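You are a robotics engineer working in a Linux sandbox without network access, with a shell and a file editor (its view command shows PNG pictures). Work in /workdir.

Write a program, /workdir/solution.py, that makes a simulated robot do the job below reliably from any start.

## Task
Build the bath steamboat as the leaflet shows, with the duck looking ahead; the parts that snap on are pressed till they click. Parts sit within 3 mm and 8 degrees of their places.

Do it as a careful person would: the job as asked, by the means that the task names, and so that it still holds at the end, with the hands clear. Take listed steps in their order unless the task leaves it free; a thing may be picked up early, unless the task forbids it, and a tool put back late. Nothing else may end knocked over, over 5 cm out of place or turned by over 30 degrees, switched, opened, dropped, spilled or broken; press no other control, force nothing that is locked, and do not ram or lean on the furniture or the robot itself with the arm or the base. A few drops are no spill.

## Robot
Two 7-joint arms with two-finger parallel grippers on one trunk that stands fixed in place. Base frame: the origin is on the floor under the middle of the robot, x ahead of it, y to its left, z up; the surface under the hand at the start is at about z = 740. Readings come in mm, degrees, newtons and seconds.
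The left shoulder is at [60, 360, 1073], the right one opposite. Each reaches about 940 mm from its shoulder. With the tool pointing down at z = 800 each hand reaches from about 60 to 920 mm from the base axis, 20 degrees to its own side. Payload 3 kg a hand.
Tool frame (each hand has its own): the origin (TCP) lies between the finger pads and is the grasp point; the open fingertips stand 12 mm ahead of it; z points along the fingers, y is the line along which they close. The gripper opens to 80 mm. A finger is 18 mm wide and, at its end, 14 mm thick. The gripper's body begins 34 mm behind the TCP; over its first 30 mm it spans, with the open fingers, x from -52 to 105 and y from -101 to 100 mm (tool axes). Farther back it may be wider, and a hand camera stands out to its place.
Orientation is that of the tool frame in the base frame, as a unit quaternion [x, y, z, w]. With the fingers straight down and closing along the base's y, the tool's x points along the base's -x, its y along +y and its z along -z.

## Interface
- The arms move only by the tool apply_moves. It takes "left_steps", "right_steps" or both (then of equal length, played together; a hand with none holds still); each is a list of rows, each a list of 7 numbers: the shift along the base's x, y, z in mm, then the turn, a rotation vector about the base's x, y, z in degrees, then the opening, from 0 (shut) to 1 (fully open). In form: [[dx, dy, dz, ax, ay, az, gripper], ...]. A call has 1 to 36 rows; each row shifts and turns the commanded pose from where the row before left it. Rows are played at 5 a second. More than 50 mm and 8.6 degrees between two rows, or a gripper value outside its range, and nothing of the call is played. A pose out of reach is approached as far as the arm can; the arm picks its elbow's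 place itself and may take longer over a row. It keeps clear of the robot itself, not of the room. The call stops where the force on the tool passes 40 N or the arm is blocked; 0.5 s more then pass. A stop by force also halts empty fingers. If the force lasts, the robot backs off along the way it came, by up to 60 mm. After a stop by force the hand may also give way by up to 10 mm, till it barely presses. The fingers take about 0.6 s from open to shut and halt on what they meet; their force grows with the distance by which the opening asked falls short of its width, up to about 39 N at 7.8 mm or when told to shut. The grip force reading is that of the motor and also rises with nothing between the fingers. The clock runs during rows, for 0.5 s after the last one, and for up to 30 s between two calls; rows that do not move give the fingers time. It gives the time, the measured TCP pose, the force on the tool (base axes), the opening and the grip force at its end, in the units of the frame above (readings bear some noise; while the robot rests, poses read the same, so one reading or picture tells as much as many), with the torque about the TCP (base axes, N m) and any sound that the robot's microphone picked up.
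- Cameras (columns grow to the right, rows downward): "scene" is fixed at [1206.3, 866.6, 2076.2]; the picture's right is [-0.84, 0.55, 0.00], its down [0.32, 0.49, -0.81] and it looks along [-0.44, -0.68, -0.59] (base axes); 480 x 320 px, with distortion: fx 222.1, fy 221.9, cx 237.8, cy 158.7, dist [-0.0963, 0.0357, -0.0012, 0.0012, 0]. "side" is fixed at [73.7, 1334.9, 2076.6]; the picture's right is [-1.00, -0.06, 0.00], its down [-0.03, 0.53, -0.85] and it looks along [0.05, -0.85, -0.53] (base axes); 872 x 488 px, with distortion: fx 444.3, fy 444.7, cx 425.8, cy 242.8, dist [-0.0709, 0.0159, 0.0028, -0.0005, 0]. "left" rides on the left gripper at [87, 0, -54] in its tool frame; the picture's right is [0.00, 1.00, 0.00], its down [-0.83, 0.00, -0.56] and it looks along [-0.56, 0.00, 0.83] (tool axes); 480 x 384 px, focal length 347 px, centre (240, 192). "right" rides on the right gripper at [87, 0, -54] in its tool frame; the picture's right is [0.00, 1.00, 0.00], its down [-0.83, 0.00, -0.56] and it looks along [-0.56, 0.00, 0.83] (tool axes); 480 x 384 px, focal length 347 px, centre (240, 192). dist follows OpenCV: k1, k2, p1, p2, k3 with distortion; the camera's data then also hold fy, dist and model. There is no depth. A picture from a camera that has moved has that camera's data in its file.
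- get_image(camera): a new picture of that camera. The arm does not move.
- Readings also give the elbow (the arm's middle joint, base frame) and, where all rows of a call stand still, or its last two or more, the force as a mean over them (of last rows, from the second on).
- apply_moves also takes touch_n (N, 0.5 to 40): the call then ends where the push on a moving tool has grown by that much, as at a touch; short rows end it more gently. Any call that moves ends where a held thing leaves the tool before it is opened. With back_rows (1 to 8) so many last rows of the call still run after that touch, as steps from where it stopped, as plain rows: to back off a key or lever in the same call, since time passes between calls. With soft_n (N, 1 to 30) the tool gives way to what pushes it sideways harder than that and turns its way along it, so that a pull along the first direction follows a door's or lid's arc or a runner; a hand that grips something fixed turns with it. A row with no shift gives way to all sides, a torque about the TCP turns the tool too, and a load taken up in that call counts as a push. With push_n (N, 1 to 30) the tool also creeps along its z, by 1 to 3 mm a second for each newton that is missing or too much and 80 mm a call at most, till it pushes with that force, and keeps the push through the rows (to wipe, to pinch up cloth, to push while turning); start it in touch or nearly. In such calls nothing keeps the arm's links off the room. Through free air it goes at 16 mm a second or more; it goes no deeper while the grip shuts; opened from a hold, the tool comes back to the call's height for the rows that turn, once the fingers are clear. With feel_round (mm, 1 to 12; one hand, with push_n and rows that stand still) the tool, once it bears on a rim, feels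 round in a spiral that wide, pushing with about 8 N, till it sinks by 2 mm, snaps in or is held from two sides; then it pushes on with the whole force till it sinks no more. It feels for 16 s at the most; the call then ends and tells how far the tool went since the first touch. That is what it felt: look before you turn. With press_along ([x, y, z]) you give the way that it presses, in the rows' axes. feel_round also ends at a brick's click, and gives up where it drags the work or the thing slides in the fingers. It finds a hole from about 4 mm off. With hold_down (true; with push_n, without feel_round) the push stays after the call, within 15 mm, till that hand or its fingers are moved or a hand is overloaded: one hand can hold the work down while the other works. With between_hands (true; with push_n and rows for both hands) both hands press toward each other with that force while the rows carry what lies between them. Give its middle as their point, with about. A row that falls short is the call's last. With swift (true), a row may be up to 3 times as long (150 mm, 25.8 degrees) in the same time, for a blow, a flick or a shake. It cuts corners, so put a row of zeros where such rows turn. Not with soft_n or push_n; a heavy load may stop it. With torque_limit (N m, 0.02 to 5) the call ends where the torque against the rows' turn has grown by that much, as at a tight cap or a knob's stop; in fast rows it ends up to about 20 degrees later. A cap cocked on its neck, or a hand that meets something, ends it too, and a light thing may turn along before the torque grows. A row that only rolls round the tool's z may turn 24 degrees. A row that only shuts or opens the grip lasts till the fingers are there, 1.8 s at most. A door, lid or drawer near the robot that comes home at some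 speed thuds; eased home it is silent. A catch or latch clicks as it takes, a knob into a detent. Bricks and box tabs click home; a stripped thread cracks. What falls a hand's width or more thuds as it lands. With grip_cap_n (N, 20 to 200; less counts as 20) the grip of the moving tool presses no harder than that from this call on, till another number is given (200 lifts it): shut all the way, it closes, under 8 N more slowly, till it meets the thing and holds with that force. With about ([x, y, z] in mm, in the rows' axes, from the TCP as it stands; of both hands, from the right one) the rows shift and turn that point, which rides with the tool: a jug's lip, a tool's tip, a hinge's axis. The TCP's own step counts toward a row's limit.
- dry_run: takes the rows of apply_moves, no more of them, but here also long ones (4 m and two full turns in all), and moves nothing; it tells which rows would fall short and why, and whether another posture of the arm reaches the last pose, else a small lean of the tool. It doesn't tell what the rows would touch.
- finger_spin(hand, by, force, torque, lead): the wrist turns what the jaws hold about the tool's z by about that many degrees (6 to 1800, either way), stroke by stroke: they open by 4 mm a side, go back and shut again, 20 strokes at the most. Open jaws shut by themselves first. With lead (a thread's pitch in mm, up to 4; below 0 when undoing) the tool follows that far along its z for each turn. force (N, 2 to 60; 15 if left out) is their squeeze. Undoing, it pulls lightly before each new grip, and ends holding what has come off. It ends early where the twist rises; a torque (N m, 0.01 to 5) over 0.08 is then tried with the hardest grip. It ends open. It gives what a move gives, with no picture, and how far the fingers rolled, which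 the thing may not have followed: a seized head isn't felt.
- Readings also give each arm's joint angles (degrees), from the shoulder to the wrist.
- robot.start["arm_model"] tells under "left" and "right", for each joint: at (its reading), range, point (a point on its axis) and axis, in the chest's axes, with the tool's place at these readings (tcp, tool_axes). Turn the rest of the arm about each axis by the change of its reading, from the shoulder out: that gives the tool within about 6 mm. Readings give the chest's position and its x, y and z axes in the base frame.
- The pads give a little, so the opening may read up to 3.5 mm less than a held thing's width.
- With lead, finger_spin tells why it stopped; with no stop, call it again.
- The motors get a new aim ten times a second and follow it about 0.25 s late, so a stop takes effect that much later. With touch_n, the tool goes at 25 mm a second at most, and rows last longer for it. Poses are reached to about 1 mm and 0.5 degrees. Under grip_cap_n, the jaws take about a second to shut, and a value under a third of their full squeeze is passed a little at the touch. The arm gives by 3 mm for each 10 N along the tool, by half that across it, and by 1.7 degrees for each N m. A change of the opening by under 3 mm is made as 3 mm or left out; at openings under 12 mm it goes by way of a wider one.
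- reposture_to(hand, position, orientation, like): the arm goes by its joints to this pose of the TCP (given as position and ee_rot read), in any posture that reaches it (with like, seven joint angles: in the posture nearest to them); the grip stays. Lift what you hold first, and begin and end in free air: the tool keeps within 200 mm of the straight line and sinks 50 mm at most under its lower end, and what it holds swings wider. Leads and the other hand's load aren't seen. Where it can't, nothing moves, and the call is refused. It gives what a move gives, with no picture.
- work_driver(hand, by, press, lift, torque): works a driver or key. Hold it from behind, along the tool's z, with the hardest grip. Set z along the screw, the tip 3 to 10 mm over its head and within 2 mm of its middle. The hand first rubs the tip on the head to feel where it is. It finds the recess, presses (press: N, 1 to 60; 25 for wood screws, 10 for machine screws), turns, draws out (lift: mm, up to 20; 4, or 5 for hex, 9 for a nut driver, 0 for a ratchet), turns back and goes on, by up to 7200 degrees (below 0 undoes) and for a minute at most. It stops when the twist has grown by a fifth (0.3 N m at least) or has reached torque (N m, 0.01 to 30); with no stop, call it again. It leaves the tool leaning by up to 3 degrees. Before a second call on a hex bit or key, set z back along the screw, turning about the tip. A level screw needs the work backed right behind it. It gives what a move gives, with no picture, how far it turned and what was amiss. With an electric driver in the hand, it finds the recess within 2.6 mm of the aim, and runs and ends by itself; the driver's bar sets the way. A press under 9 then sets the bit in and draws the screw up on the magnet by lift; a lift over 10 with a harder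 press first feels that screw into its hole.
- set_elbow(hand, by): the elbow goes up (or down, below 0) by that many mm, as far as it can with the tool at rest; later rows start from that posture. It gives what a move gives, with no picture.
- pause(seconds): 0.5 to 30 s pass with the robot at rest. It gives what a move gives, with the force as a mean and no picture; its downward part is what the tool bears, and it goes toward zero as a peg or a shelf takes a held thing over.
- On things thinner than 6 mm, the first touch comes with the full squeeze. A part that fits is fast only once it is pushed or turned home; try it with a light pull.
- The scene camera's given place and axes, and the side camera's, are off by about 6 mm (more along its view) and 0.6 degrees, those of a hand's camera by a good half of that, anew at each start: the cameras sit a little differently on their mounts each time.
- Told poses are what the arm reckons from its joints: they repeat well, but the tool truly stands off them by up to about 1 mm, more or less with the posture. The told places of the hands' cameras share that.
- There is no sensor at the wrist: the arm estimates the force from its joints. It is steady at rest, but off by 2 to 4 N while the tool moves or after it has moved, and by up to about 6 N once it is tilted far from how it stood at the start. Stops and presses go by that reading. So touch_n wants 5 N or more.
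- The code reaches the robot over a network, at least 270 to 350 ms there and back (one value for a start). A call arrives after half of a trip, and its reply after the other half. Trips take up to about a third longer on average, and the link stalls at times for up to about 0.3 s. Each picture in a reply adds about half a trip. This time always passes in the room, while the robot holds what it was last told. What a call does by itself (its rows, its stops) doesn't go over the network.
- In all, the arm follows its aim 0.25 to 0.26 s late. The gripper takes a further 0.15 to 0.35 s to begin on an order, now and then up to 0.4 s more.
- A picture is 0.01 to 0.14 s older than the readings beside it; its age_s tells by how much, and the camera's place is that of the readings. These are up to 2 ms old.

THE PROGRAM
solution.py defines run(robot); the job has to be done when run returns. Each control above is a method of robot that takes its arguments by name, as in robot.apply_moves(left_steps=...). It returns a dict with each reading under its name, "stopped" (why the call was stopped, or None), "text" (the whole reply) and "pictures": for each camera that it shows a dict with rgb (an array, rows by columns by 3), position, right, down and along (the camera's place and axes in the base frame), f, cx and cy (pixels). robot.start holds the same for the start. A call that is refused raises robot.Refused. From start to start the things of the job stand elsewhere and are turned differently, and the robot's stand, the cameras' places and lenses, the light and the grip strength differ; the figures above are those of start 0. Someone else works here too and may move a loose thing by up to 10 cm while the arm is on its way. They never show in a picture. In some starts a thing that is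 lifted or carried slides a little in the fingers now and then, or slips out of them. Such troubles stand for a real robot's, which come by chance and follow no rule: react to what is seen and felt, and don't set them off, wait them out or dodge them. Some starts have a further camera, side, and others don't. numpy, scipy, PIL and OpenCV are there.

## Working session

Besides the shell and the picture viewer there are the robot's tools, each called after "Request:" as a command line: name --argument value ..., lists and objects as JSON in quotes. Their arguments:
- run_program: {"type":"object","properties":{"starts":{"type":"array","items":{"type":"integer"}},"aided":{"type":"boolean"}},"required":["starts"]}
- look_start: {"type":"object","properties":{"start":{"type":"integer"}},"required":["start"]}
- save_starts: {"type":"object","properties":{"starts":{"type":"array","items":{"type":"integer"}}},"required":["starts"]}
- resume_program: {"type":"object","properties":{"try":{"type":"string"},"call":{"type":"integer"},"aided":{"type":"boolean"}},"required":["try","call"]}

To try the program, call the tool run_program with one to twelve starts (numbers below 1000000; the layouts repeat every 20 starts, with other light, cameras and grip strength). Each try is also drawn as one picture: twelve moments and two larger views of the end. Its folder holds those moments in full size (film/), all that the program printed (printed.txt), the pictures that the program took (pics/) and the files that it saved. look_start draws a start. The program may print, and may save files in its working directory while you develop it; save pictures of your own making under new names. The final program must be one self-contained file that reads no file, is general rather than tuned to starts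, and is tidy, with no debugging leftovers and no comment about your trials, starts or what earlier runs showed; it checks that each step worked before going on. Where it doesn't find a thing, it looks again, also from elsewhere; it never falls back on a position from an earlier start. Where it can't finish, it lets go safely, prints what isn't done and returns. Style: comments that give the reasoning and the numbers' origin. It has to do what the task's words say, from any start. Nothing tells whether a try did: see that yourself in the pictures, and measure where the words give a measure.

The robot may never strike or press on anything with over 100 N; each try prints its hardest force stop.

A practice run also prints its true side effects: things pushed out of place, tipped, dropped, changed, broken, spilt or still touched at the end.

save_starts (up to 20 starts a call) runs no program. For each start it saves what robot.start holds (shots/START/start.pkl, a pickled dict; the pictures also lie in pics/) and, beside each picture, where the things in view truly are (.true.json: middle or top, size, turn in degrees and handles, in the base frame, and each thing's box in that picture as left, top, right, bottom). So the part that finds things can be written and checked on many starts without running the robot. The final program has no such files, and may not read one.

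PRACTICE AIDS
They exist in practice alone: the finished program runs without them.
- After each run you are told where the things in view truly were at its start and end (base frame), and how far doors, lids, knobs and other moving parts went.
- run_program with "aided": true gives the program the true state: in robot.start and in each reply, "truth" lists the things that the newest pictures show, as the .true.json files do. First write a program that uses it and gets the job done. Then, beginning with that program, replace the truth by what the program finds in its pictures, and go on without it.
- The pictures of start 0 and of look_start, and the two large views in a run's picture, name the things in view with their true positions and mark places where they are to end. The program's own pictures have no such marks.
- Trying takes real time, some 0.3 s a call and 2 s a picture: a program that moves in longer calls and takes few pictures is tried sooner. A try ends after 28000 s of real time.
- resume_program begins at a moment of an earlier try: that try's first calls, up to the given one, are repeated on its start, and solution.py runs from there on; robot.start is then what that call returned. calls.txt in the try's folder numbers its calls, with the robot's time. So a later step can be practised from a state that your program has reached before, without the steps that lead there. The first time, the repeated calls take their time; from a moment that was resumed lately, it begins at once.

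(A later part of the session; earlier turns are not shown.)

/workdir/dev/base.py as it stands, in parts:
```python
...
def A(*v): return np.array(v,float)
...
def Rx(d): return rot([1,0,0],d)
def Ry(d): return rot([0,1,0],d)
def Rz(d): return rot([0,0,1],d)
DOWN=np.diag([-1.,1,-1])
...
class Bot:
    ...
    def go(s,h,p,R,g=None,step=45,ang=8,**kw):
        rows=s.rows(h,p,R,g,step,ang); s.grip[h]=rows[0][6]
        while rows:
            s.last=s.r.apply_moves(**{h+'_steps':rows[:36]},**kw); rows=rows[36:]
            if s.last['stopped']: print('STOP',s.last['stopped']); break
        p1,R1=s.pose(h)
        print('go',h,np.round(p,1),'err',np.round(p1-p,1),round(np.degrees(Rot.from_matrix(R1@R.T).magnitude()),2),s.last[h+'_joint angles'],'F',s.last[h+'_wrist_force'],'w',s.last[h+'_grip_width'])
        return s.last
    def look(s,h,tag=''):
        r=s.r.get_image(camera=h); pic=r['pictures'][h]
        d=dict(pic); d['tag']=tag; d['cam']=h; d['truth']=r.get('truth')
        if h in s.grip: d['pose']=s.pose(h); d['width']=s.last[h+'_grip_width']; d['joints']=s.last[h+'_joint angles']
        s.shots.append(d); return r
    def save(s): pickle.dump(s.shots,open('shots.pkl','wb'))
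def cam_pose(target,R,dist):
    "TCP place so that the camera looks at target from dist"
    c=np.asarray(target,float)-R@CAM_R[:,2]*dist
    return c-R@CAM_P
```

View /workdir/tmp/a.png

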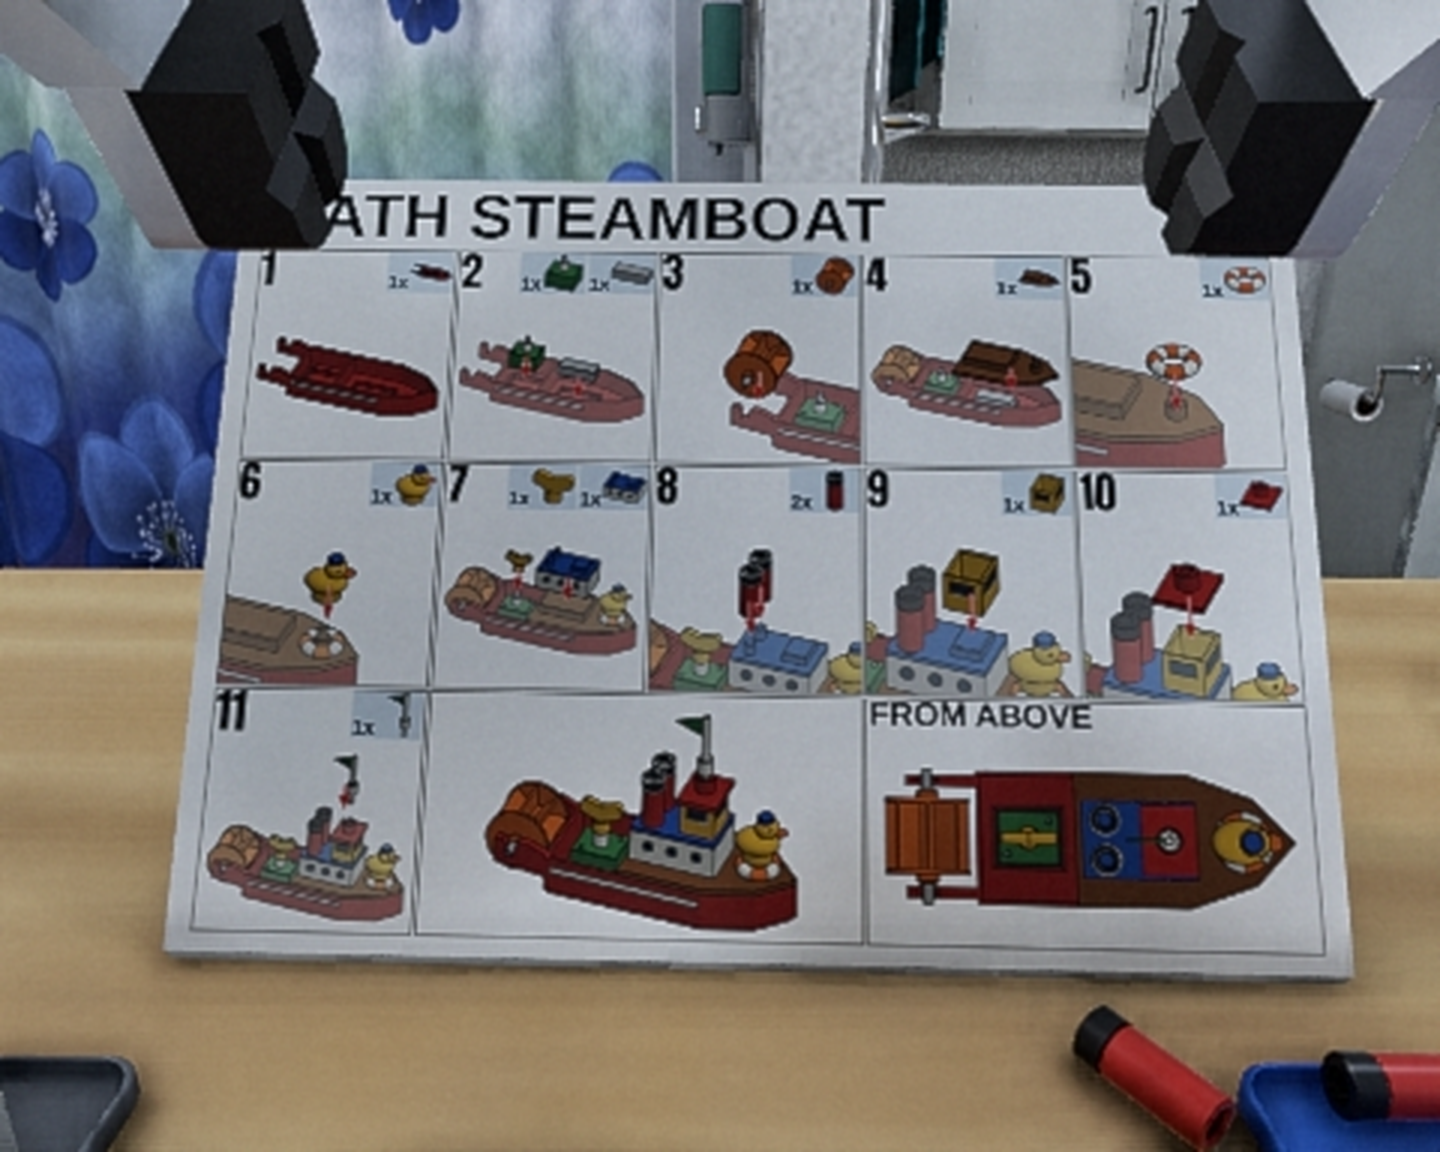

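View /workdir/tmp/b.png

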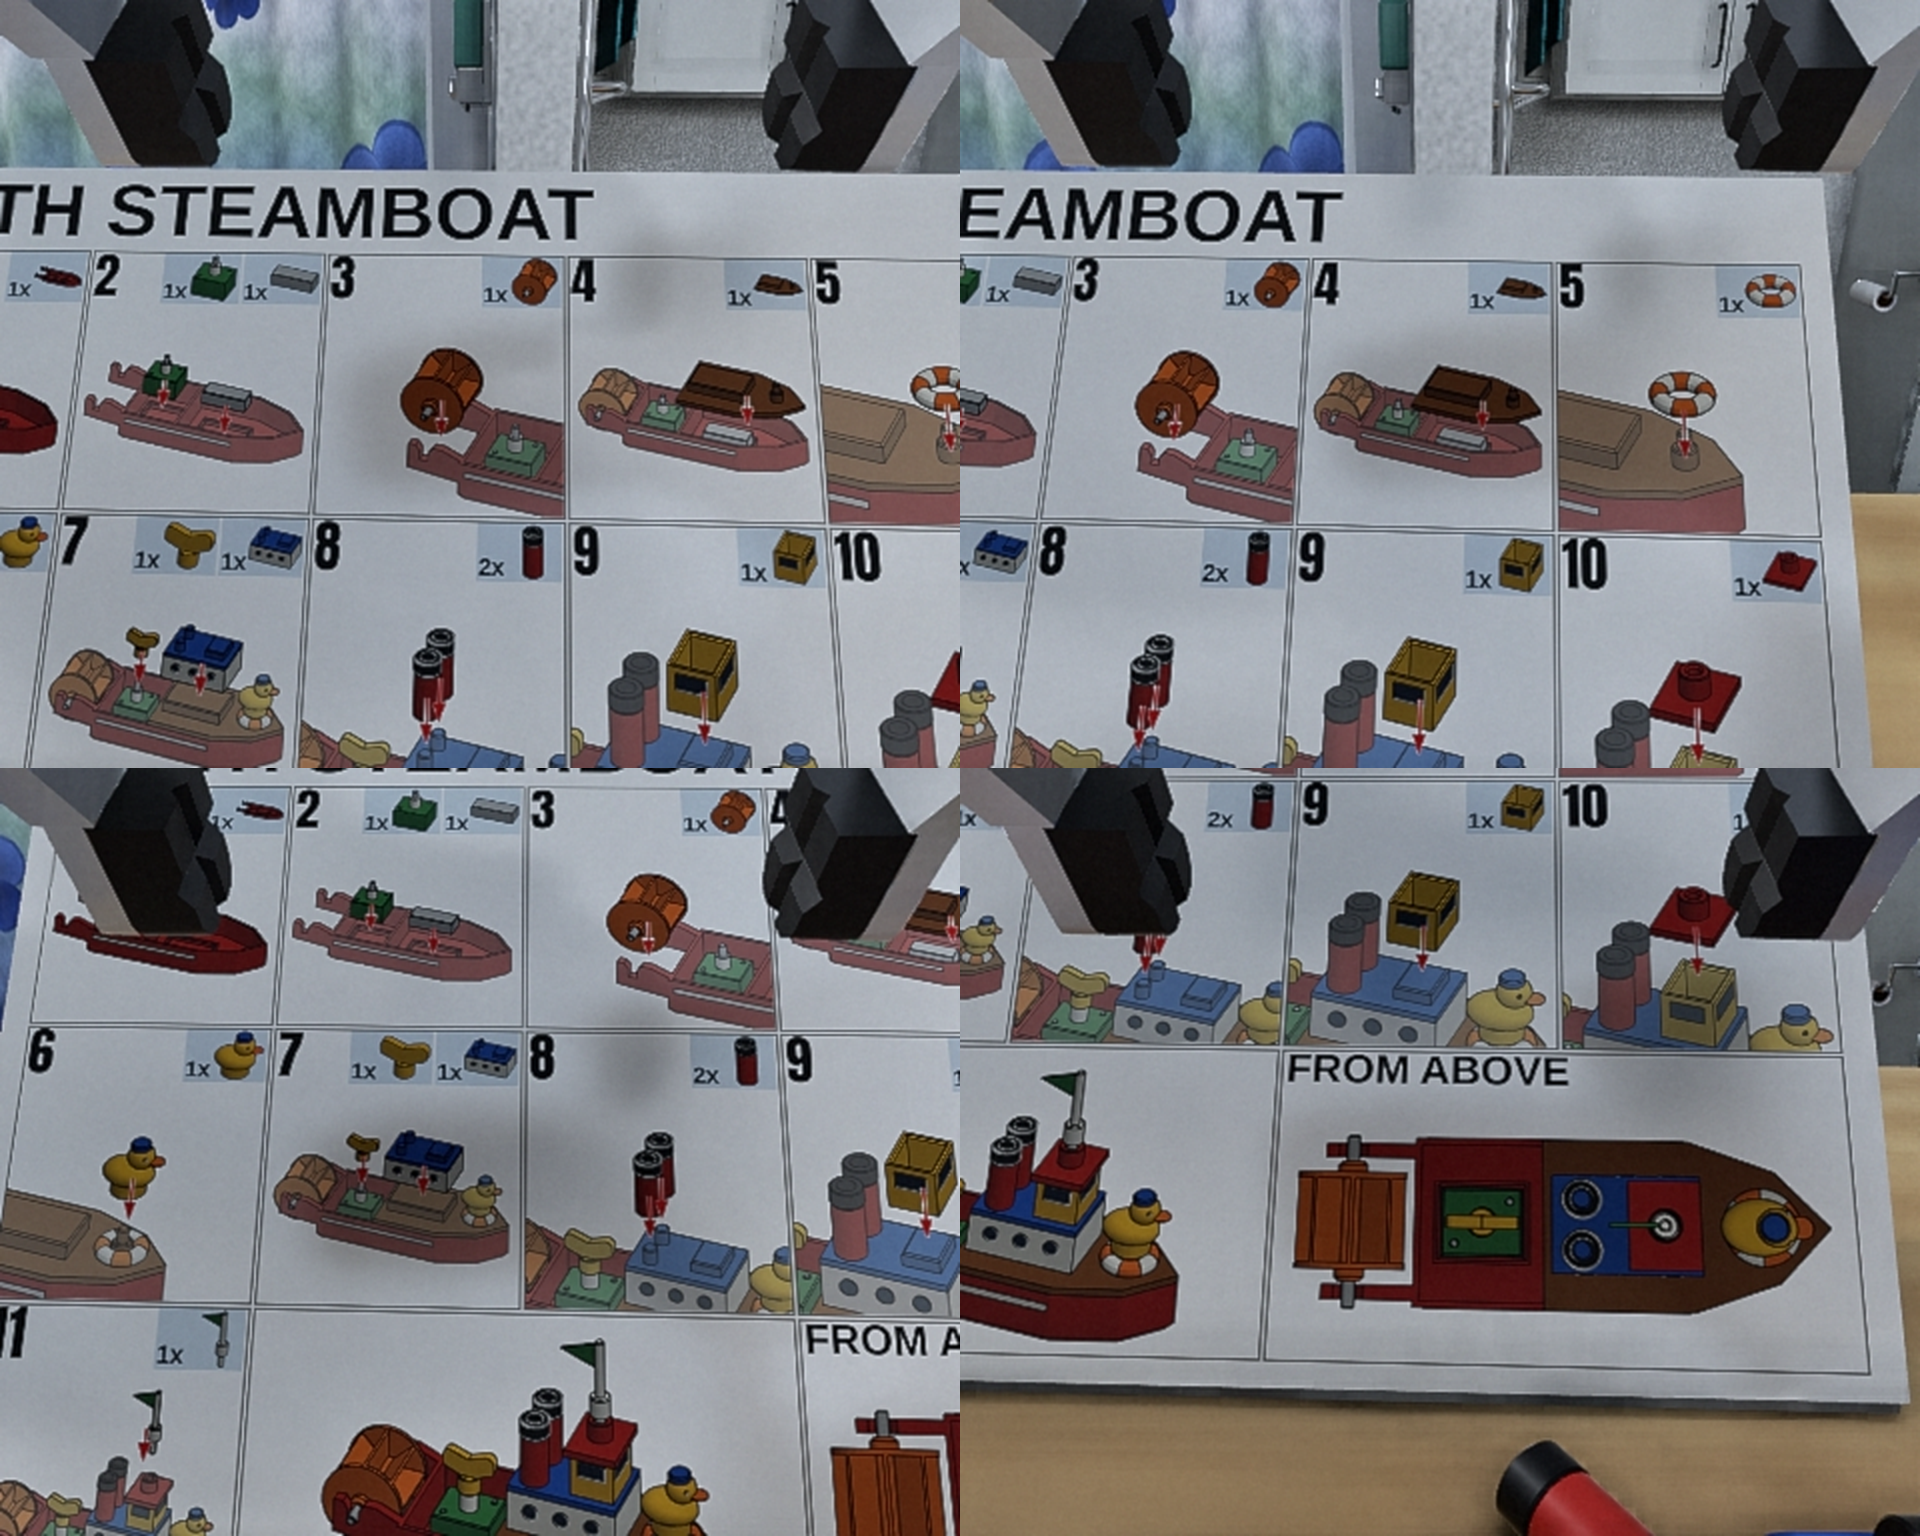

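```bash
cd /workdir
python3 - <<'E'
import pickle,numpy as np
from scipy.spatial.transform import Rotation as Rot
for s in range(20):
    st=pickle.load(open(f'shots/{s}/start.pkl','rb'))
    o=[]
    for h in('left','right'):
        p=st['pictures'][h]; R=Rot.from_quat(st[h+'_ee_rot']).as_matrix()
        o+=[np.round(R.T@(p['position']-st[h+'_position']),1).tolist(),np.round(R.T@p['along'],3).tolist(),p['f'],p['cx'],p.get('dist'),p['rgb'].shape[:2],st[h+'_position']]
    print(s,list(st['pictures']),st['chest position'],st['arm_model']['left']['point'][0],*o)
E
```

```text
0 ['scene', 'right', 'left', 'side'] [-0.1, -0.0, 1073.0] [60.0, 360.0, 0.0] [87.6, 0.0, -54.7] [-0.561, 0.003, 0.828] 347.2 240.0 None (384, 480) [578.7, 201.3, 1065.0] [86.3, 0.5, -53.1] [-0.561, 0.002, 0.828] 347.2 240.0 None (384, 480) [622.4, -225.4, 1015.4]
1 ['scene', 'right', 'left', 'side'] [-0.0, 0.0, 1072.9] [60.0, 360.0, 0.0] [86.3, -0.8, -54.4] [-0.562, -0.0, 0.827] 347.2 240.0 None (384, 480) [606.7, 296.9, 1034.4] [87.1, 0.3, -53.3] [-0.562, -0.001, 0.827] 347.2 240.0 None (384, 480) [582.5, -331.7, 1009.1]
2 ['scene', 'right', 'left', 'side'] [-0.0, 0.1, 1073.1] [60.0, 360.0, 0.0] [86.7, 1.0, -54.4] [-0.563, -0.001, 0.826] 347.2 240.0 None (384, 480) [566.7, 196.4, 1076.0] [86.2, -0.3, -53.5] [-0.563, -0.001, 0.826] 347.2 240.0 None (384, 480) [615.2, -313.3, 1044.8]
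3 ['scene', 'right', 'left', 'side'] [0.2, 0.0, 1072.8] [60.0, 360.0, 0.0] [86.4, 0.7, -54.5] [-0.561, 0.001, 0.828] 347.2 240.0 None (384, 480) [504.2, 174.8, 1001.1] [86.6, -0.5, -53.3] [-0.562, 0.001, 0.827] 347.2 240.0 None (384, 480) [554.8, -243.1, 1051.7]
4 ['scene', 'right', 'left', 'side'] [-0.2, -0.0, 1073.0] [60.0, 360.0, 0.0] [87.7, -0.3, -54.8] [-0.561, -0.0, 0.828] 347.2 240.0 None (384, 480) [672.2, 177.4, 1090.8] [86.5, 0.6, -53.3] [-0.561, -0.001, 0.828] 347.2 240.0 None (384, 480) [548.2, -304.9, 1083.7]
5 ['scene', 'right', 'left', 'side'] [-0.0, 0.2, 1073.0] [60.0, 360.0, 0.0] [85.9, -0.6, -54.7] [-0.561, 0.001, 0.827] 347.2 240.0 None (384, 480) [540.6, 175.6, 1037.1] [87.1, -0.2, -52.9] [-0.562, 0.001, 0.827] 347.2 240.0 None (384, 480) [541.1, -235.8, 1007.2]
6 ['scene', 'right', 'left', 'side'] [0.1, 0.0, 1073.1] [60.0, 360.0, 0.0] [87.1, 0.4, -54.4] [-0.563, -0.001, 0.827] 347.2 240.0 None (384, 480) [511.3, 237.5, 1038.2] [86.2, 0.1, -52.9] [-0.563, -0.001, 0.826] 347.2 240.0 None (384, 480) [488.7, -214.5, 1088.2]
7 ['scene', 'right', 'left', 'side'] [0.0, -0.0, 1073.1] [60.0, 360.0, 0.0] [87.4, -0.2, -54.6] [-0.562, -0.002, 0.827] 347.2 240.0 None (384, 480) [461.1, 329.3, 1089.8] [86.6, 0.4, -53.3] [-0.562, -0.001, 0.827] 347.2 240.0 None (384, 480) [647.2, -147.4, 1052.5]
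8 ['scene', 'right', 'left', 'side'] [-0.0, 0.1, 1073.1] [60.0, 360.0, 0.0] [86.6, 0.8, -54.5] [-0.563, -0.001, 0.827] 347.2 240.0 None (384, 480) [500.1, 166.6, 1089.2] [86.3, -0.4, -53.2] [-0.563, -0.001, 0.827] 347.2 240.0 None (384, 480) [618.7, -240.9, 1057.4]
9 ['scene', 'right', 'left', 'side'] [0.1, 0.0, 1073.0] [60.0, 360.0, 0.0] [86.2, 0.4, -54.6] [-0.563, -0.001, 0.827] 347.2 240.0 None (384, 480) [588.5, 212.0, 1041.1] [86.6, -0.6, -53.2] [-0.562, -0.001, 0.827] 347.2 240.0 None (384, 480) [515.3, -282.9, 999.7]
10 ['scene', 'right', 'left', 'side'] [0.0, -0.3, 1073.0] [60.0, 360.0, 0.0] [86.2, 0.5, -54.1] [-0.561, -0.002, 0.828] 347.2 240.0 None (384, 480) [607.0, 176.2, 1001.3] [86.7, -0.6, -53.2] [-0.561, -0.002, 0.828] 347.2 240.0 None (384, 480) [631.4, -281.6, 1087.2]
11 ['scene', 'right', 'left', 'side'] [0.0, 0.0, 1073.0] [60.0, 360.0, 0.0] [85.5, 0.5, -54.9] [-0.562, 0.001, 0.827] 347.2 240.0 None (384, 480) [605.5, 168.9, 1008.4] [86.9, -0.7, -52.9] [-0.562, 0.002, 0.827] 347.2 240.0 None (384, 480) [336.1, -676.7, 998.7]
12 ['scene', 'right', 'left', 'side'] [0.1, 0.0, 1073.0] [60.0, 360.0, 0.0] [86.5, 0.7, -54.7] [-0.562, 0.003, 0.827] 347.2 240.0 None (384, 480) [489.7, 281.9, 1012.9] [86.2, -0.3, -53.0] [-0.561, 0.001, 0.828] 347.2 240.0 None (384, 480) [575.8, -137.8, 1041.9]
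13 ['scene', 'right', 'left', 'side'] [0.1, -0.1, 1072.9] [60.0, 360.0, 0.0] [86.2, 0.7, -54.3] [-0.562, 0.001, 0.827] 347.2 240.0 None (384, 480) [632.7, 205.2, 1064.6] [86.2, -0.2, -53.2] [-0.561, 0.001, 0.828] 347.2 240.0 None (384, 480) [561.9, -259.9, 998.0]
14 ['scene', 'right', 'left', 'side'] [0.0, -0.1, 1072.9] [60.0, 360.0, 0.0] [84.8, 0.4, -53.2] [-0.564, 0.001, 0.826] 347.2 240.0 None (384, 480) [564.2, 153.9, 1066.0] [86.6, -0.8, -53.0] [-0.563, 0.001, 0.826] 347.2 240.0 None (384, 480) [608.3, -334.9, 1048.7]
15 ['scene', 'right', 'left', 'side'] [0.1, -0.0, 1073.1] [60.0, 360.0, 0.0] [87.4, 0.9, -54.6] [-0.562, -0.0, 0.827] 347.2 240.0 None (384, 480) [478.1, 207.3, 1003.5] [87.7, -0.1, -51.6] [-0.563, -0.0, 0.827] 347.2 240.0 None (384, 480) [499.4, -160.2, 1073.9]
16 ['scene', 'right', 'left', 'side'] [0.1, 0.0, 1072.9] [60.0, 360.0, 0.0] [87.2, -0.5, -54.5] [-0.564, -0.001, 0.826] 347.2 240.0 None (384, 480) [650.6, 184.3, 1079.3] [86.5, 0.7, -53.0] [-0.563, -0.002, 0.826] 347.2 240.0 None (384, 480) [513.4, -244.3, 987.9]
17 ['scene', 'right', 'left', 'side'] [0.0, 0.0, 1073.0] [60.0, 360.0, 0.0] [86.8, -0.6, -54.3] [-0.563, 0.001, 0.826] 347.2 240.0 None (384, 480) [545.2, 213.9, 1003.6] [86.8, 0.4, -53.2] [-0.562, -0.0, 0.827] 347.2 240.0 None (384, 480) [629.0, -266.7, 987.6]
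18 ['scene', 'right', 'left', 'side'] [-0.1, -0.0, 1073.0] [60.0, 360.0, 0.0] [86.4, 0.8, -54.4] [-0.561, 0.002, 0.828] 347.2 240.0 None (384, 480) [462.7, 239.7, 1075.8] [86.0, -0.4, -53.3] [-0.562, 0.002, 0.827] 347.2 240.0 None (384, 480) [544.6, -266.6, 1018.3]
19 ['scene', 'right', 'left', 'side'] [-0.1, -0.2, 1072.9] [60.0, 360.0, 0.0] [87.3, -0.1, -54.4] [-0.564, 0.001, 0.826] 347.2 240.0 None (384, 480) [594.8, 189.1, 1088.3] [86.4, 0.5, -53.2] [-0.564, 0.002, 0.826] 347.2 240.0 None (384, 480) [571.3, -299.1, 1061.9]
```

```bash
cd /workdir; cat > dev/e2.py <<'E'
def run(robot):
    b=Bot(robot)
    # left hand shows itself to the right camera
    b.go('left',[600,80,1000],DOWN)
    R=Rz(90)@Ry(-56)@DOWN
    for tgt,d in (([600,80,1060],330),):
        b.go('right',cam_pose(tgt,R,d),R); b.look('right','hand side')
    for yaw in (45,90,135):
        b.go('left',[600,80,1000],Rz(yaw)@DOWN); b.look('right','hand %d'%yaw)
    for yaw in (0,-45,-90):
        b.go('left',[600,80,1000],Rz(yaw)@DOWN); b.look('right','hand %d'%yaw)
    b.go('left',[600,80,1000],DOWN,g=0); b.go('left',[600,80,1000],DOWN,g=0)
    b.go('right',cam_pose([600,80,1020],R,240),R); b.look('right','close'); b.look('left','shut')
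    b.go('left',[600,30,1000],Rz(90)@DOWN,g=0.25); b.look('right','close'); b.look('left','20mm')
    b.go('left',[600,80,1000],Rz(90)@DOWN,g=0.5); b.look('right','close'); b.look('left','40mm')
    b.go('left',[600,80,1000],Rx(-60)@DOWN,g=1); b.look('right','under')
    b.save()
E
cat dev/base.py dev/e2.py > solution.py
```

```text
(no output)
```

Request:
run_program --starts '[0]' --aided true

```text
start 0: the program ran to its end; ended at 43 s after 28 calls; force stops 0; side effects: none; picture: runs/004_start0/film.png
truly, at the start (base frame, mm): boat hull middle [740.0, -13.0, 760.0], turned 79.0 degrees; ballast bar middle [710.0, 370.0, 752.0], turned -90.0 degrees; clockwork motor middle [710.0, 285.0, 767.0], turned -90.0 degrees; paddle wheel middle [780.0, 374.0, 770.0], turned -90.0 degrees; flag mast middle [854.0, -368.0, 750.0], turned 14.0 degrees; life ring middle [740.0, -267.0, 749.0], turned 9.0 degrees; wing winder middle [598.0, 97.0, 746.0], turned -55.0 degrees; boat deck middle [637.0, 302.0, 759.0], turned -90.0 degrees; boat cabin middle [790.0, 227.0, 764.0], turned -76.0 degrees; smokestack middle [846.0, -130.0, 749.0], turned -148.0 degrees; smokestack middle [838.0, -204.0, 753.0], turned -6.0 degrees; wheelhouse middle [554.0, -249.0, 754.0], turned 16.0 degrees; wheelhouse roof middle [752.0, -348.0, 756.0], turned 127.0 degrees; duck captain middle [679.0, -297.0, 756.0], turned -46.0 degrees; boat tray middle [715.0, -285.0, 749.0], turned -90.0 degrees; boat fittings tray middle [715.0, 305.0, 746.0], turned -90.0 degrees
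truly, at the end (base frame, mm): boat hull middle [740.0, -13.0, 760.0], turned 79.0 degrees; ballast bar middle [710.0, 370.0, 752.0], turned -90.0 degrees; clockwork motor middle [710.0, 285.0, 767.0], turned -90.0 degrees; paddle wheel middle [780.0, 374.0, 770.0], turned -90.0 degrees; wing winder middle [598.0, 97.0, 746.0], turned -55.0 degrees; boat deck middle [637.0, 302.0, 759.0], turned -90.0 degrees; boat cabin middle [790.0, 227.0, 764.0], turned -76.0 degrees; smokestack middle [846.0, -130.0, 749.0], turned -148.0 degrees; wheelhouse middle [554.0, -249.0, 754.0], turned 16.0 degrees; duck captain middle [679.0, -297.0, 756.0], turned -46.0 degrees; boat fittings tray middle [715.0, 305.0, 746.0], turned -90.0 degrees; boat tray middle [715.0, -285.0, 749.0], turned -90.0 degrees; steamboat leaflet middle [995.0, -13.0, 873.0], turned -91.0 degrees
go left [ 600   80 1000] err [ 0.5  0.1 -0.3] 0.16 [18.7, 14.6, 9.4, 110.4, -3.0, 55.3, 29.5] F [1.3, 2.1, 0.3] w 79.9
go right [ 600.  -156.6 1101.3] err [-0.2 -0.5  0.4] 0.03 [3.0, 2.3, 3.5, 120.2, 62.8, 67.6, -115.0] F [3.0, 0.0, -1.2] w 79.9
go left [ 600   80 1000] err [ 0.3 -0.2  0.5] 0.12 [22.9, 14.4, 4.8, 110.5, -1.5, 55.1, 73.5] F [0.2, 0.8, 0.4] w 79.9
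go left [ 600   80 1000] err [-0.2 -1.1 -0.8] 0.16 [27.1, 14.4, 0.4, 110.5, -0.1, 55.0, 117.8] F [-0.1, -0.1, 0.0] w 79.9
go left [ 600   80 1000] err [-0.1  2.3 -1.3] 1.72 [90.9, 87.9, -104.9, 105.0, 84.4, 103.7, 118.4] F [0.6, -0.5, 0.6] w 79.9
go left [ 600   80 1000] err [-0.1 -1.2  1.4] 0.28 [93.1, 78.2, -99.2, 104.6, 76.2, 95.5, -13.2] F [1.4, 1.9, -0.4] w 79.9
go left [ 600   80 1000] err [-0.3  0.6  0.9] 0.12 [93.3, 75.3, -97.4, 104.8, 73.9, 93.3, -58.0] F [0.6, -0.3, -1.1] w 79.9
go left [ 600   80 1000] err [-0.4 -0.5  0.4] 0.36 [93.7, 71.3, -95.1, 104.8, 70.7, 90.2, -102.1] F [0.9, 0.8, 0.4] w 79.9
go left [ 600   80 1000] err [-0.3  0.   0. ] 0.36 [92.9, 78.4, -99.2, 104.6, 76.3, 95.7, -13.1] F [0.8, -0.7, -1.0] w 0.0
go left [ 600   80 1000] err [ 0.2 -1.   0.3] 0.32 [92.8, 78.3, -99.1, 104.4, 76.2, 95.7, -13.6] F [0.5, 0.3, -0.5] w 0.0
go right [ 600.   -66.6 1061.4] err [ 0.1  0.2 -0. ] 0.08 [8.8, 8.3, 8.9, 118.9, 68.2, 56.8, -115.3] F [0.7, -1.6, 2.4] w 79.9
go left [ 600   30 1000] err [-0.1  0.2 -0.2] 0.7 [92.4, 82.6, -101.1, 99.0, 80.8, 99.5, 82.5] F [0.7, 1.2, -0.4] w 20.0
go left [ 600   80 1000] err [-0.1  0.1  0.6] 0.7 [92.2, 82.7, -101.8, 104.7, 80.0, 99.3, 75.2] F [0.0, -0.8, -1.2] w 40.0
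go left [ 600   80 1000] err [0.4 0.4 0.1] 0.28 [84.8, 67.0, -90.0, 122.4, 120.0, 112.6, -30.4] F [0.0, 0.4, -0.6] w 79.9
```

```bash
cd /workdir; cat > dev/view.py <<'E'
import pickle,sys,numpy as np,cv2
def montage(ims,cols,scale=1,labels=None):
    ims=[cv2.resize(i,None,fx=scale,fy=scale,interpolation=cv2.INTER_CUBIC if scale>=1 else cv2.INTER_AREA) for i in ims]
    h=max(i.shape[0] for i in ims); w=max(i.shape[1] for i in ims)
    rows=(len(ims)+cols-1)//cols
    W=np.zeros((rows*h,cols*w,3),np.uint8)
    for k,i in enumerate(ims):
        y,x=k//cols*h,k%cols*w; W[y:y+i.shape[0],x:x+i.shape[1]]=i
        if labels: cv2.putText(W,str(labels[k]),(x+3,y+14),0,0.5,(0,0,0),3); cv2.putText(W,str(labels[k]),(x+3,y+14),0,0.5,(255,255,255),1)
    return W
def save(name,im): cv2.imwrite(name,im[...,::-1])
if __name__=='__main__':
    S=pickle.load(open(sys.argv[1]+'/shots.pkl','rb'))
    idx=eval(sys.argv[2]) if len(sys.argv)>2 and sys.argv[2]!='all' else range(len(S))
    cols=int(sys.argv[3]) if len(sys.argv)>3 else 4
    sc=float(sys.argv[4]) if len(sys.argv)>4 else 1
    save('tmp/v.png',montage([S[i]['rgb'] for i in idx],cols,sc,[f"{i} {S[i]['tag']}" for i in idx]))
E
python3 dev/view.py runs/004_start0
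```

```text
(no output)
```

View /workdir/tmp/v.png

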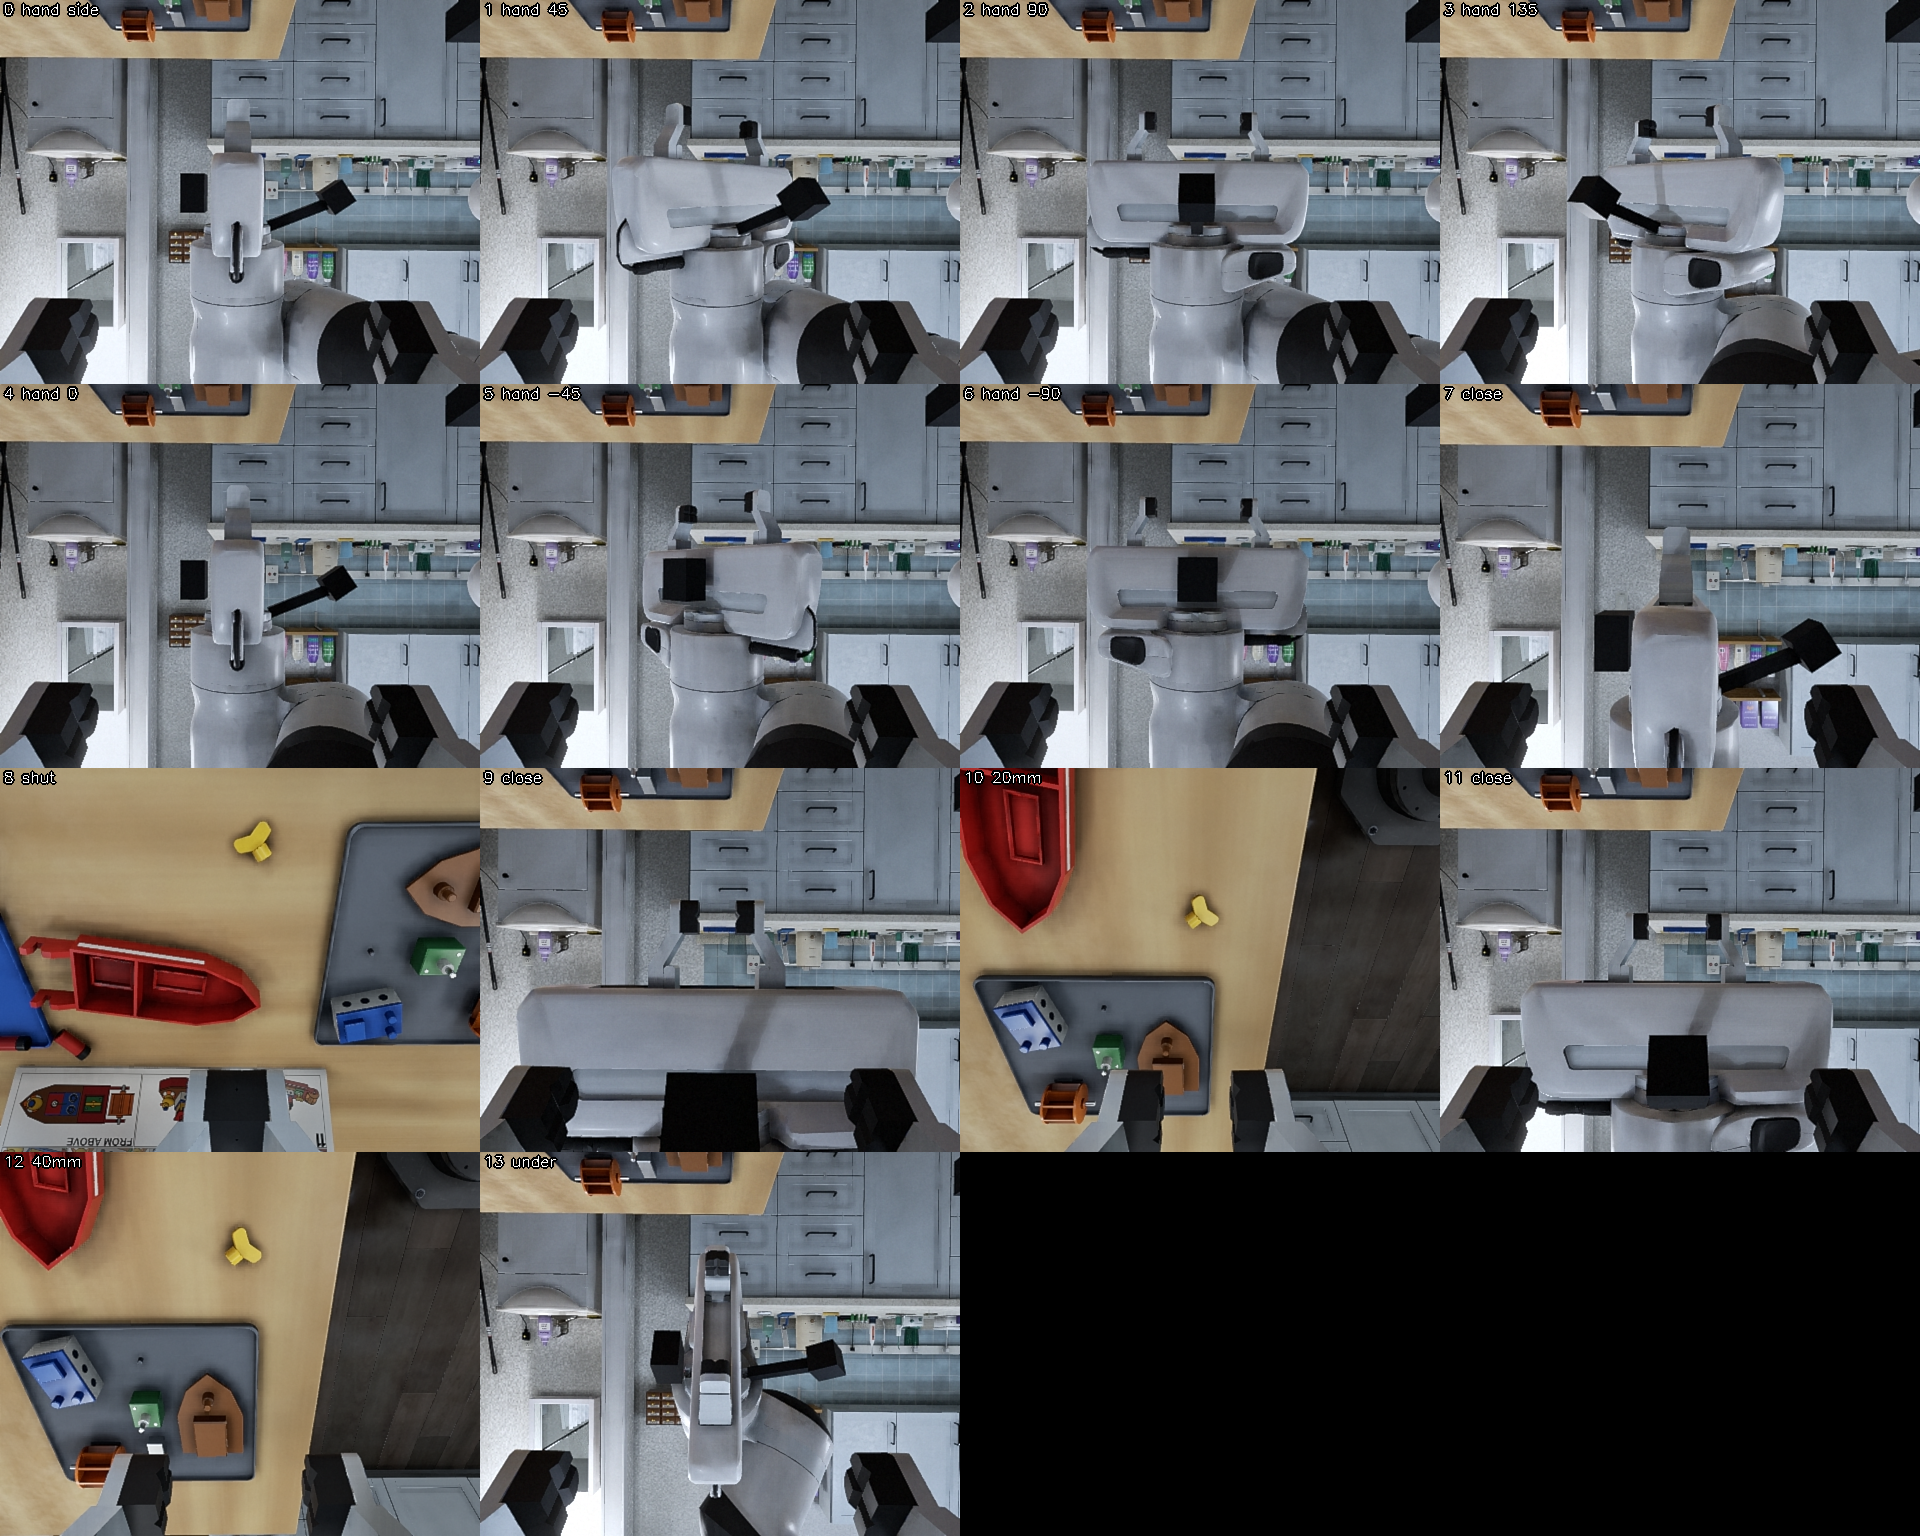

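```bash
cd /workdir; python3 - <<'E'
import pickle,numpy as np
from scipy.spatial.transform import Rotation as Rot
np.set_printoptions(precision=2,suppress=True)
for r in ('003','004'):
  S=pickle.load(open(f'runs/{r}_start0/shots.pkl','rb'))
  for s in S:
    p,R=s['pose']; C=np.array([s['right'],s['down'],s['along']]).T
    print(s['cam'],R.T@(s['position']-p),np.degrees(Rot.from_matrix(R.T@C).as_euler('zyx')),s['age_s'],s['position'])
E
cat > dev/e3.py <<'E'
def aim(b,h,t,yaw,pitch,d,tag):
    R=Rz(yaw)@Ry(-pitch)@DOWN
    p=cam_pose(t,R,d)
    b.go(h,p,R); b.go(h,p,R); b.look(h,tag)
def run(robot):
    b=Bot(robot)
    T={}
    for t in robot.start['truth']: T.setdefault(t['name'],[]).append(A(*t['centre']))
    b.go('right',[450,-450,1050],DOWN)
    def tour(h,name,yaws,d,t=None,pitch=0):
        t=T[name][0] if t is None else t
        for y in yaws: aim(b,h,t,y,pitch,d,name)
    tour('left','boat deck',(0,60,-60,-130),210)
    tour('left','boat deck',(0,),160,pitch=-30)
    tour('left','clockwork motor',(0,50,-50,-110),170)
    tour('left','ballast bar',(-40,30),180)
    tour('left','paddle wheel',(0,50,-60),180)
    tour('left','boat cabin',(-80,-20,30),170)
    tour('left','wing winder',(0,-70,-140,60),150)
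    tour('left','boat hull',(-80,-20),250)
    b.go('left',[450,450,1050],DOWN)
    H=T['boat hull'][0]; ax=A(np.cos(np.radians(79)),np.sin(np.radians(79)),0)
    tour('right','boat hull',(0,40,80),260)
    for s in (-90,-30,30,80):
        tour('right','boat hull',(-10,60),170,H+ax*s)
    tour('right','boat hull',(0,),300,pitch=-33)
    tour('right','boat hull',(0,),300,pitch=25)
    tour('right','duck captain',(0,60,-60,-120),150)
    tour('right','life ring',(0,60),150)
    tour('right','wheelhouse roof',(0,60,-60),150)
    tour('right','wheelhouse',(0,60,-60),160)
    tour('right','smokestack',(0,40),160,pitch=10)
    tour('right','flag mast',(0,40,-40),170,pitch=5)
    b.save()
E
cat dev/base.py dev/e3.py > solution.py
```

```text
right [ 86.67   0.51 -52.66] [ 89.88 -34.25  -0.41] 0.024 [598.5   1.1 998.7]
right [ 86.78  -0.02 -51.78] [ 89.99 -34.21  -0.01] 0.032 [ 800.3 -100.2 1016.8]
right [ 86.37   0.35 -52.98] [ 90.03 -34.19  -0.05] 0.026 [ 799.6  -32.8 1016.4]
right [ 86.43   0.45 -52.9 ] [ 90.04 -34.14  -0.  ] 0.051 [ 798.4  -30.4 1016.7]
right [ 86.71   0.45 -52.72] [ 90.05 -34.06  -0.03] 0.05 [ 797.6  -27.  1016.4]
right [ 86.85   0.75 -53.19] [ 90.04 -34.04  -0.05] 0.03 [ 791.6  -11.7 1005.4]
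right [ 86.59   0.65 -53.01] [ 90.02 -34.17  -0.06] 0.041 [767.8  39.6 940.8]
right [ 86.96   0.85 -53.1 ] [ 90.05 -34.14  -0.07] 0.028 [744.4   0.7 867.9]
right [ 86.37  -0.46 -52.62] [ 90.08 -34.04   0.  ] 0.036 [744.4 -99.9 867.5]
right [ 86.12  -1.2  -52.3 ] [ 89.94 -34.29  -0.17] 0.039 [ 601.  -248.6 1059.5]
right [ 86.61  -0.46 -52.91] [ 90.07 -34.32  -0.03] 0.024 [ 600.9 -249.1 1059.4]
right [ 86.55  -0.56 -52.83] [ 90.08 -34.32  -0.02] 0.043 [ 600.9 -249.1 1059.4]
right [ 86.52  -0.46 -52.97] [ 90.08 -34.32  -0.03] 0.033 [ 600.9 -249.  1059.4]
right [ 86.61  -0.56 -52.91] [ 90.07 -34.32  -0.03] 0.038 [ 600.9 -249.1 1059.4]
right [ 86.61  -0.56 -52.91] [ 90.07 -34.32  -0.03] 0.02 [ 600.9 -249.1 1059.4]
right [ 86.55  -0.46 -52.83] [ 90.08 -34.32  -0.02] 0.039 [ 600.8 -249.1 1059.4]
right [ 87.08  -0.76 -52.71] [ 90.08 -34.3   -0.05] 0.051 [ 601.  -158.8 1018.7]
left [ 87.2   0.5 -54.6] [ 89.98 -34.1   -0.06] 0.047 [ 513.    79.9 1055. ]
right [ 86.75  -0.46 -52.94] [ 90.09 -34.31  -0.02] 0.025 [ 600.9 -158.6 1018.7]
left [ 86.51   1.55 -54.73] [ 90.31 -34.35  -0.  ] 0.044 [ 599.1  -56.4 1054.4]
right [ 86.69  -0.56 -52.86] [ 90.09 -34.31  -0.04] 0.033 [ 600.9 -158.4 1018.7]
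left [ 86.7    1.19 -54.69] [ 89.96 -34.29  -0.12] 0.029 [ 597.5   -6.5 1055.4]
right [ 86.75  -0.56 -52.94] [ 90.09 -34.3   -0.03] 0.026 [ 600.9 -158.6 1018.7]
```

Request:
run_program --starts '[0]' --aided true

```text
start 0: the program ran to its end; ended at 224 s after 161 calls; force stops 2, the hardest at 54 N; side effects: none; picture: runs/005_start0/film.png
truly, at the start (base frame, mm): boat hull middle [740.0, -13.0, 760.0], turned 79.0 degrees; ballast bar middle [710.0, 370.0, 752.0], turned -90.0 degrees; clockwork motor middle [710.0, 285.0, 767.0], turned -90.0 degrees; paddle wheel middle [780.0, 374.0, 770.0], turned -90.0 degrees; flag mast middle [854.0, -368.0, 750.0], turned 14.0 degrees; life ring middle [740.0, -267.0, 749.0], turned 9.0 degrees; wing winder middle [598.0, 97.0, 746.0], turned -55.0 degrees; boat deck middle [637.0, 302.0, 759.0], turned -90.0 degrees; boat cabin middle [790.0, 227.0, 764.0], turned -76.0 degrees; smokestack middle [846.0, -130.0, 749.0], turned -148.0 degrees; smokestack middle [838.0, -204.0, 753.0], turned -6.0 degrees; wheelhouse middle [554.0, -249.0, 754.0], turned 16.0 degrees; wheelhouse roof middle [752.0, -348.0, 756.0], turned 127.0 degrees; duck captain middle [679.0, -297.0, 756.0], turned -46.0 degrees; boat tray middle [715.0, -285.0, 749.0], turned -90.0 degrees; boat fittings tray middle [715.0, 305.0, 746.0], turned -90.0 degrees
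truly, at the end (base frame, mm): boat hull middle [740.0, -13.0, 760.0], turned 79.0 degrees; ballast bar middle [710.0, 370.0, 752.0], turned -90.0 degrees; clockwork motor middle [710.0, 285.0, 767.0], turned -90.0 degrees; paddle wheel middle [780.0, 374.0, 770.0], turned -90.0 degrees; flag mast middle [854.0, -368.0, 750.0], turned 14.0 degrees; wing winder middle [598.0, 97.0, 746.0], turned -55.0 degrees; boat deck middle [637.0, 302.0, 759.0], turned -90.0 degrees; boat cabin middle [790.0, 227.0, 764.0], turned -76.0 degrees; smokestack middle [846.0, -130.0, 749.0], turned -148.0 degrees; wheelhouse middle [554.0, -249.0, 754.0], turned 16.0 degrees; wheelhouse roof middle [752.0, -348.0, 756.0], turned 127.0 degrees; duck captain middle [679.0, -297.0, 756.0], turned -46.0 degrees; boat tray middle [715.0, -285.0, 749.0], turned -90.0 degrees; yellow t-shirt middle [1083.0, -481.0, 772.0], its own corners (two of the hem, then the upper outer ends) [[1006.0, -486.0, 742.0], [1076.0, -478.0, 741.0], [1135.0, -575.0, 741.0], [1029.0, -411.0, 741.0]], the middle of its top edge [1174.0, -507.0, 742.0], 20% lying open; boat fittings tray middle [715.0, 305.0, 746.0], turned -90.0 degrees; steamboat leaflet middle [995.0, -13.0, 873.0], turned -91.0 degrees
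 0.2 -0.4] 0.51 [-12.6, 44.7, 16.4, 91.4, -15.9, 46.7, -49.7] F [1.0, -1.5, -0.3] w 79.9
go right [ 753.4 -345.5  826.2] err [-0.1 -0.5  1.2] 0.36 [-12.8, 44.4, 16.4, 91.9, -15.9, 45.8, -49.5] F [-0.2, 0.1, -0.5] w 79.9
go right [ 753.4 -350.5  826.2] err [ 0.1  1.3 -0.3] 0.32 [5.7, 43.3, -5.6, 92.1, 4.9, 44.8, 58.1] F [0.5, 0.3, -0.3] w 79.9
go right [ 753.4 -350.5  826.2] err [ 0.1 -1.2 -0.6] 0.36 [5.0, 43.4, -5.1, 91.9, 5.5, 45.1, 57.2] F [0.6, 0.3, -1.0] w 79.9
go right [ 551.3 -249.   832.5] err [-0.3 -0.4  0.6] 0.5 [4.8, 17.6, 7.3, 136.9, -5.1, 25.4, 16.0] F [1.3, 0.8, 0.8] w 79.9
go right [ 551.3 -249.   832.5] err [0.1 0.9 0. ] 0.41 [4.9, 17.9, 7.3, 136.3, -5.0, 26.4, 16.6] F [1.3, 0.3, 0.9] w 79.9
go right [ 552.6 -251.4  832.5] err [ 0.5 -0.5 -0.7] 0.3 [-6.4, 18.8, 17.3, 136.1, -12.6, 26.4, -39.0] F [-0.4, 0.9, 1.3] w 79.9
go right [ 552.6 -251.4  832.5] err [-0.2 -0.3  0.3] 0.11 [-6.3, 18.5, 17.3, 136.3, -12.4, 26.5, -38.8] F [-0.1, -0.2, 1.2] w 79.9
go right [ 552.6 -246.6  832.5] err [-0.5 -0.1  0.7] 0.7 [16.8, 17.6, -3.6, 136.6, 2.9, 25.5, 71.4] F [1.5, 0.9, 0.1] w 79.9
go right [ 552.6 -246.6  832.5] err [ 0.2 -0.1  0.2] 0.36 [17.0, 17.9, -3.7, 136.1, 2.2, 26.0, 71.3] F [0.5, 0.6, 0.1] w 79.9
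go right [ 829.7 -130.   825.8] err [ 0.3  0.2 -0.5] 0.44 [13.0, 61.3, 6.8, 61.5, -11.9, 48.7, 23.1] F [-0.7, 0.3, -1.1] w 79.9
go right [ 829.7 -130.   825.8] err [-0.4 -0.5  0.1] 0.33 [12.6, 60.5, 7.1, 63.1, -11.9, 47.3, 22.7] F [-0.5, -0.7, 0.1] w 79.9
go right [ 833.5 -140.5  825.8] err [ 0.1  1.  -0.2] 0.11 [4.5, 62.8, 17.8, 60.9, -14.7, 49.4, -19.6] F [0.0, 1.1, -1.0] w 79.9
go right [ 833.5 -140.5  825.8] err [-0.5 -0.2  0.2] 0.26 [4.4, 62.5, 17.7, 61.4, -14.6, 49.2, -19.4] F [0.4, 0.9, -0.5] w 79.9
go right [ 838.1 -368.   835.7] err [ 0.6 -0.1 -0.5] 0.26 [-5.5, 56.4, 7.3, 67.8, -7.5, 51.1, 3.0] F [-0.6, -0.3, 0.4] w 79.9
go right [ 838.1 -368.   835.7] err [-0.   0.1  0.2] 0.5 [-5.5, 56.2, 7.3, 68.3, -7.7, 50.8, 2.6] F [-0.2, -0.3, 0.0] w 79.9
go right [ 841.8 -378.2  835.7] err [ 0.5 -0.9  0.4] 0.31 [-11.6, 59.4, 15.5, 63.4, -12.2, 55.2, -37.1] F [1.4, 2.0, 0.9] w 79.9
go right [ 841.8 -378.2  835.7] err [-0.6  0.1  0.1] 0.46 [-12.0, 59.0, 15.8, 64.3, -12.0, 54.5, -37.5] F [1.7, 0.4, 1.7] w 79.9
go right [ 841.8 -357.8  835.7] err [ 0.6 -0.6 -0.3] 0.55 [1.1, 58.1, -0.5, 63.8, -3.5, 54.4, 43.2] F [2.3, -0.1, 0.8] w 79.9
go right [ 841.8 -357.8  835.7] err [-0.   0.7 -0.1] 0.23 [1.1, 57.9, -0.4, 64.3, -3.6, 54.2, 42.7] F [0.8, 0.7, -0.4] w 79.9
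```

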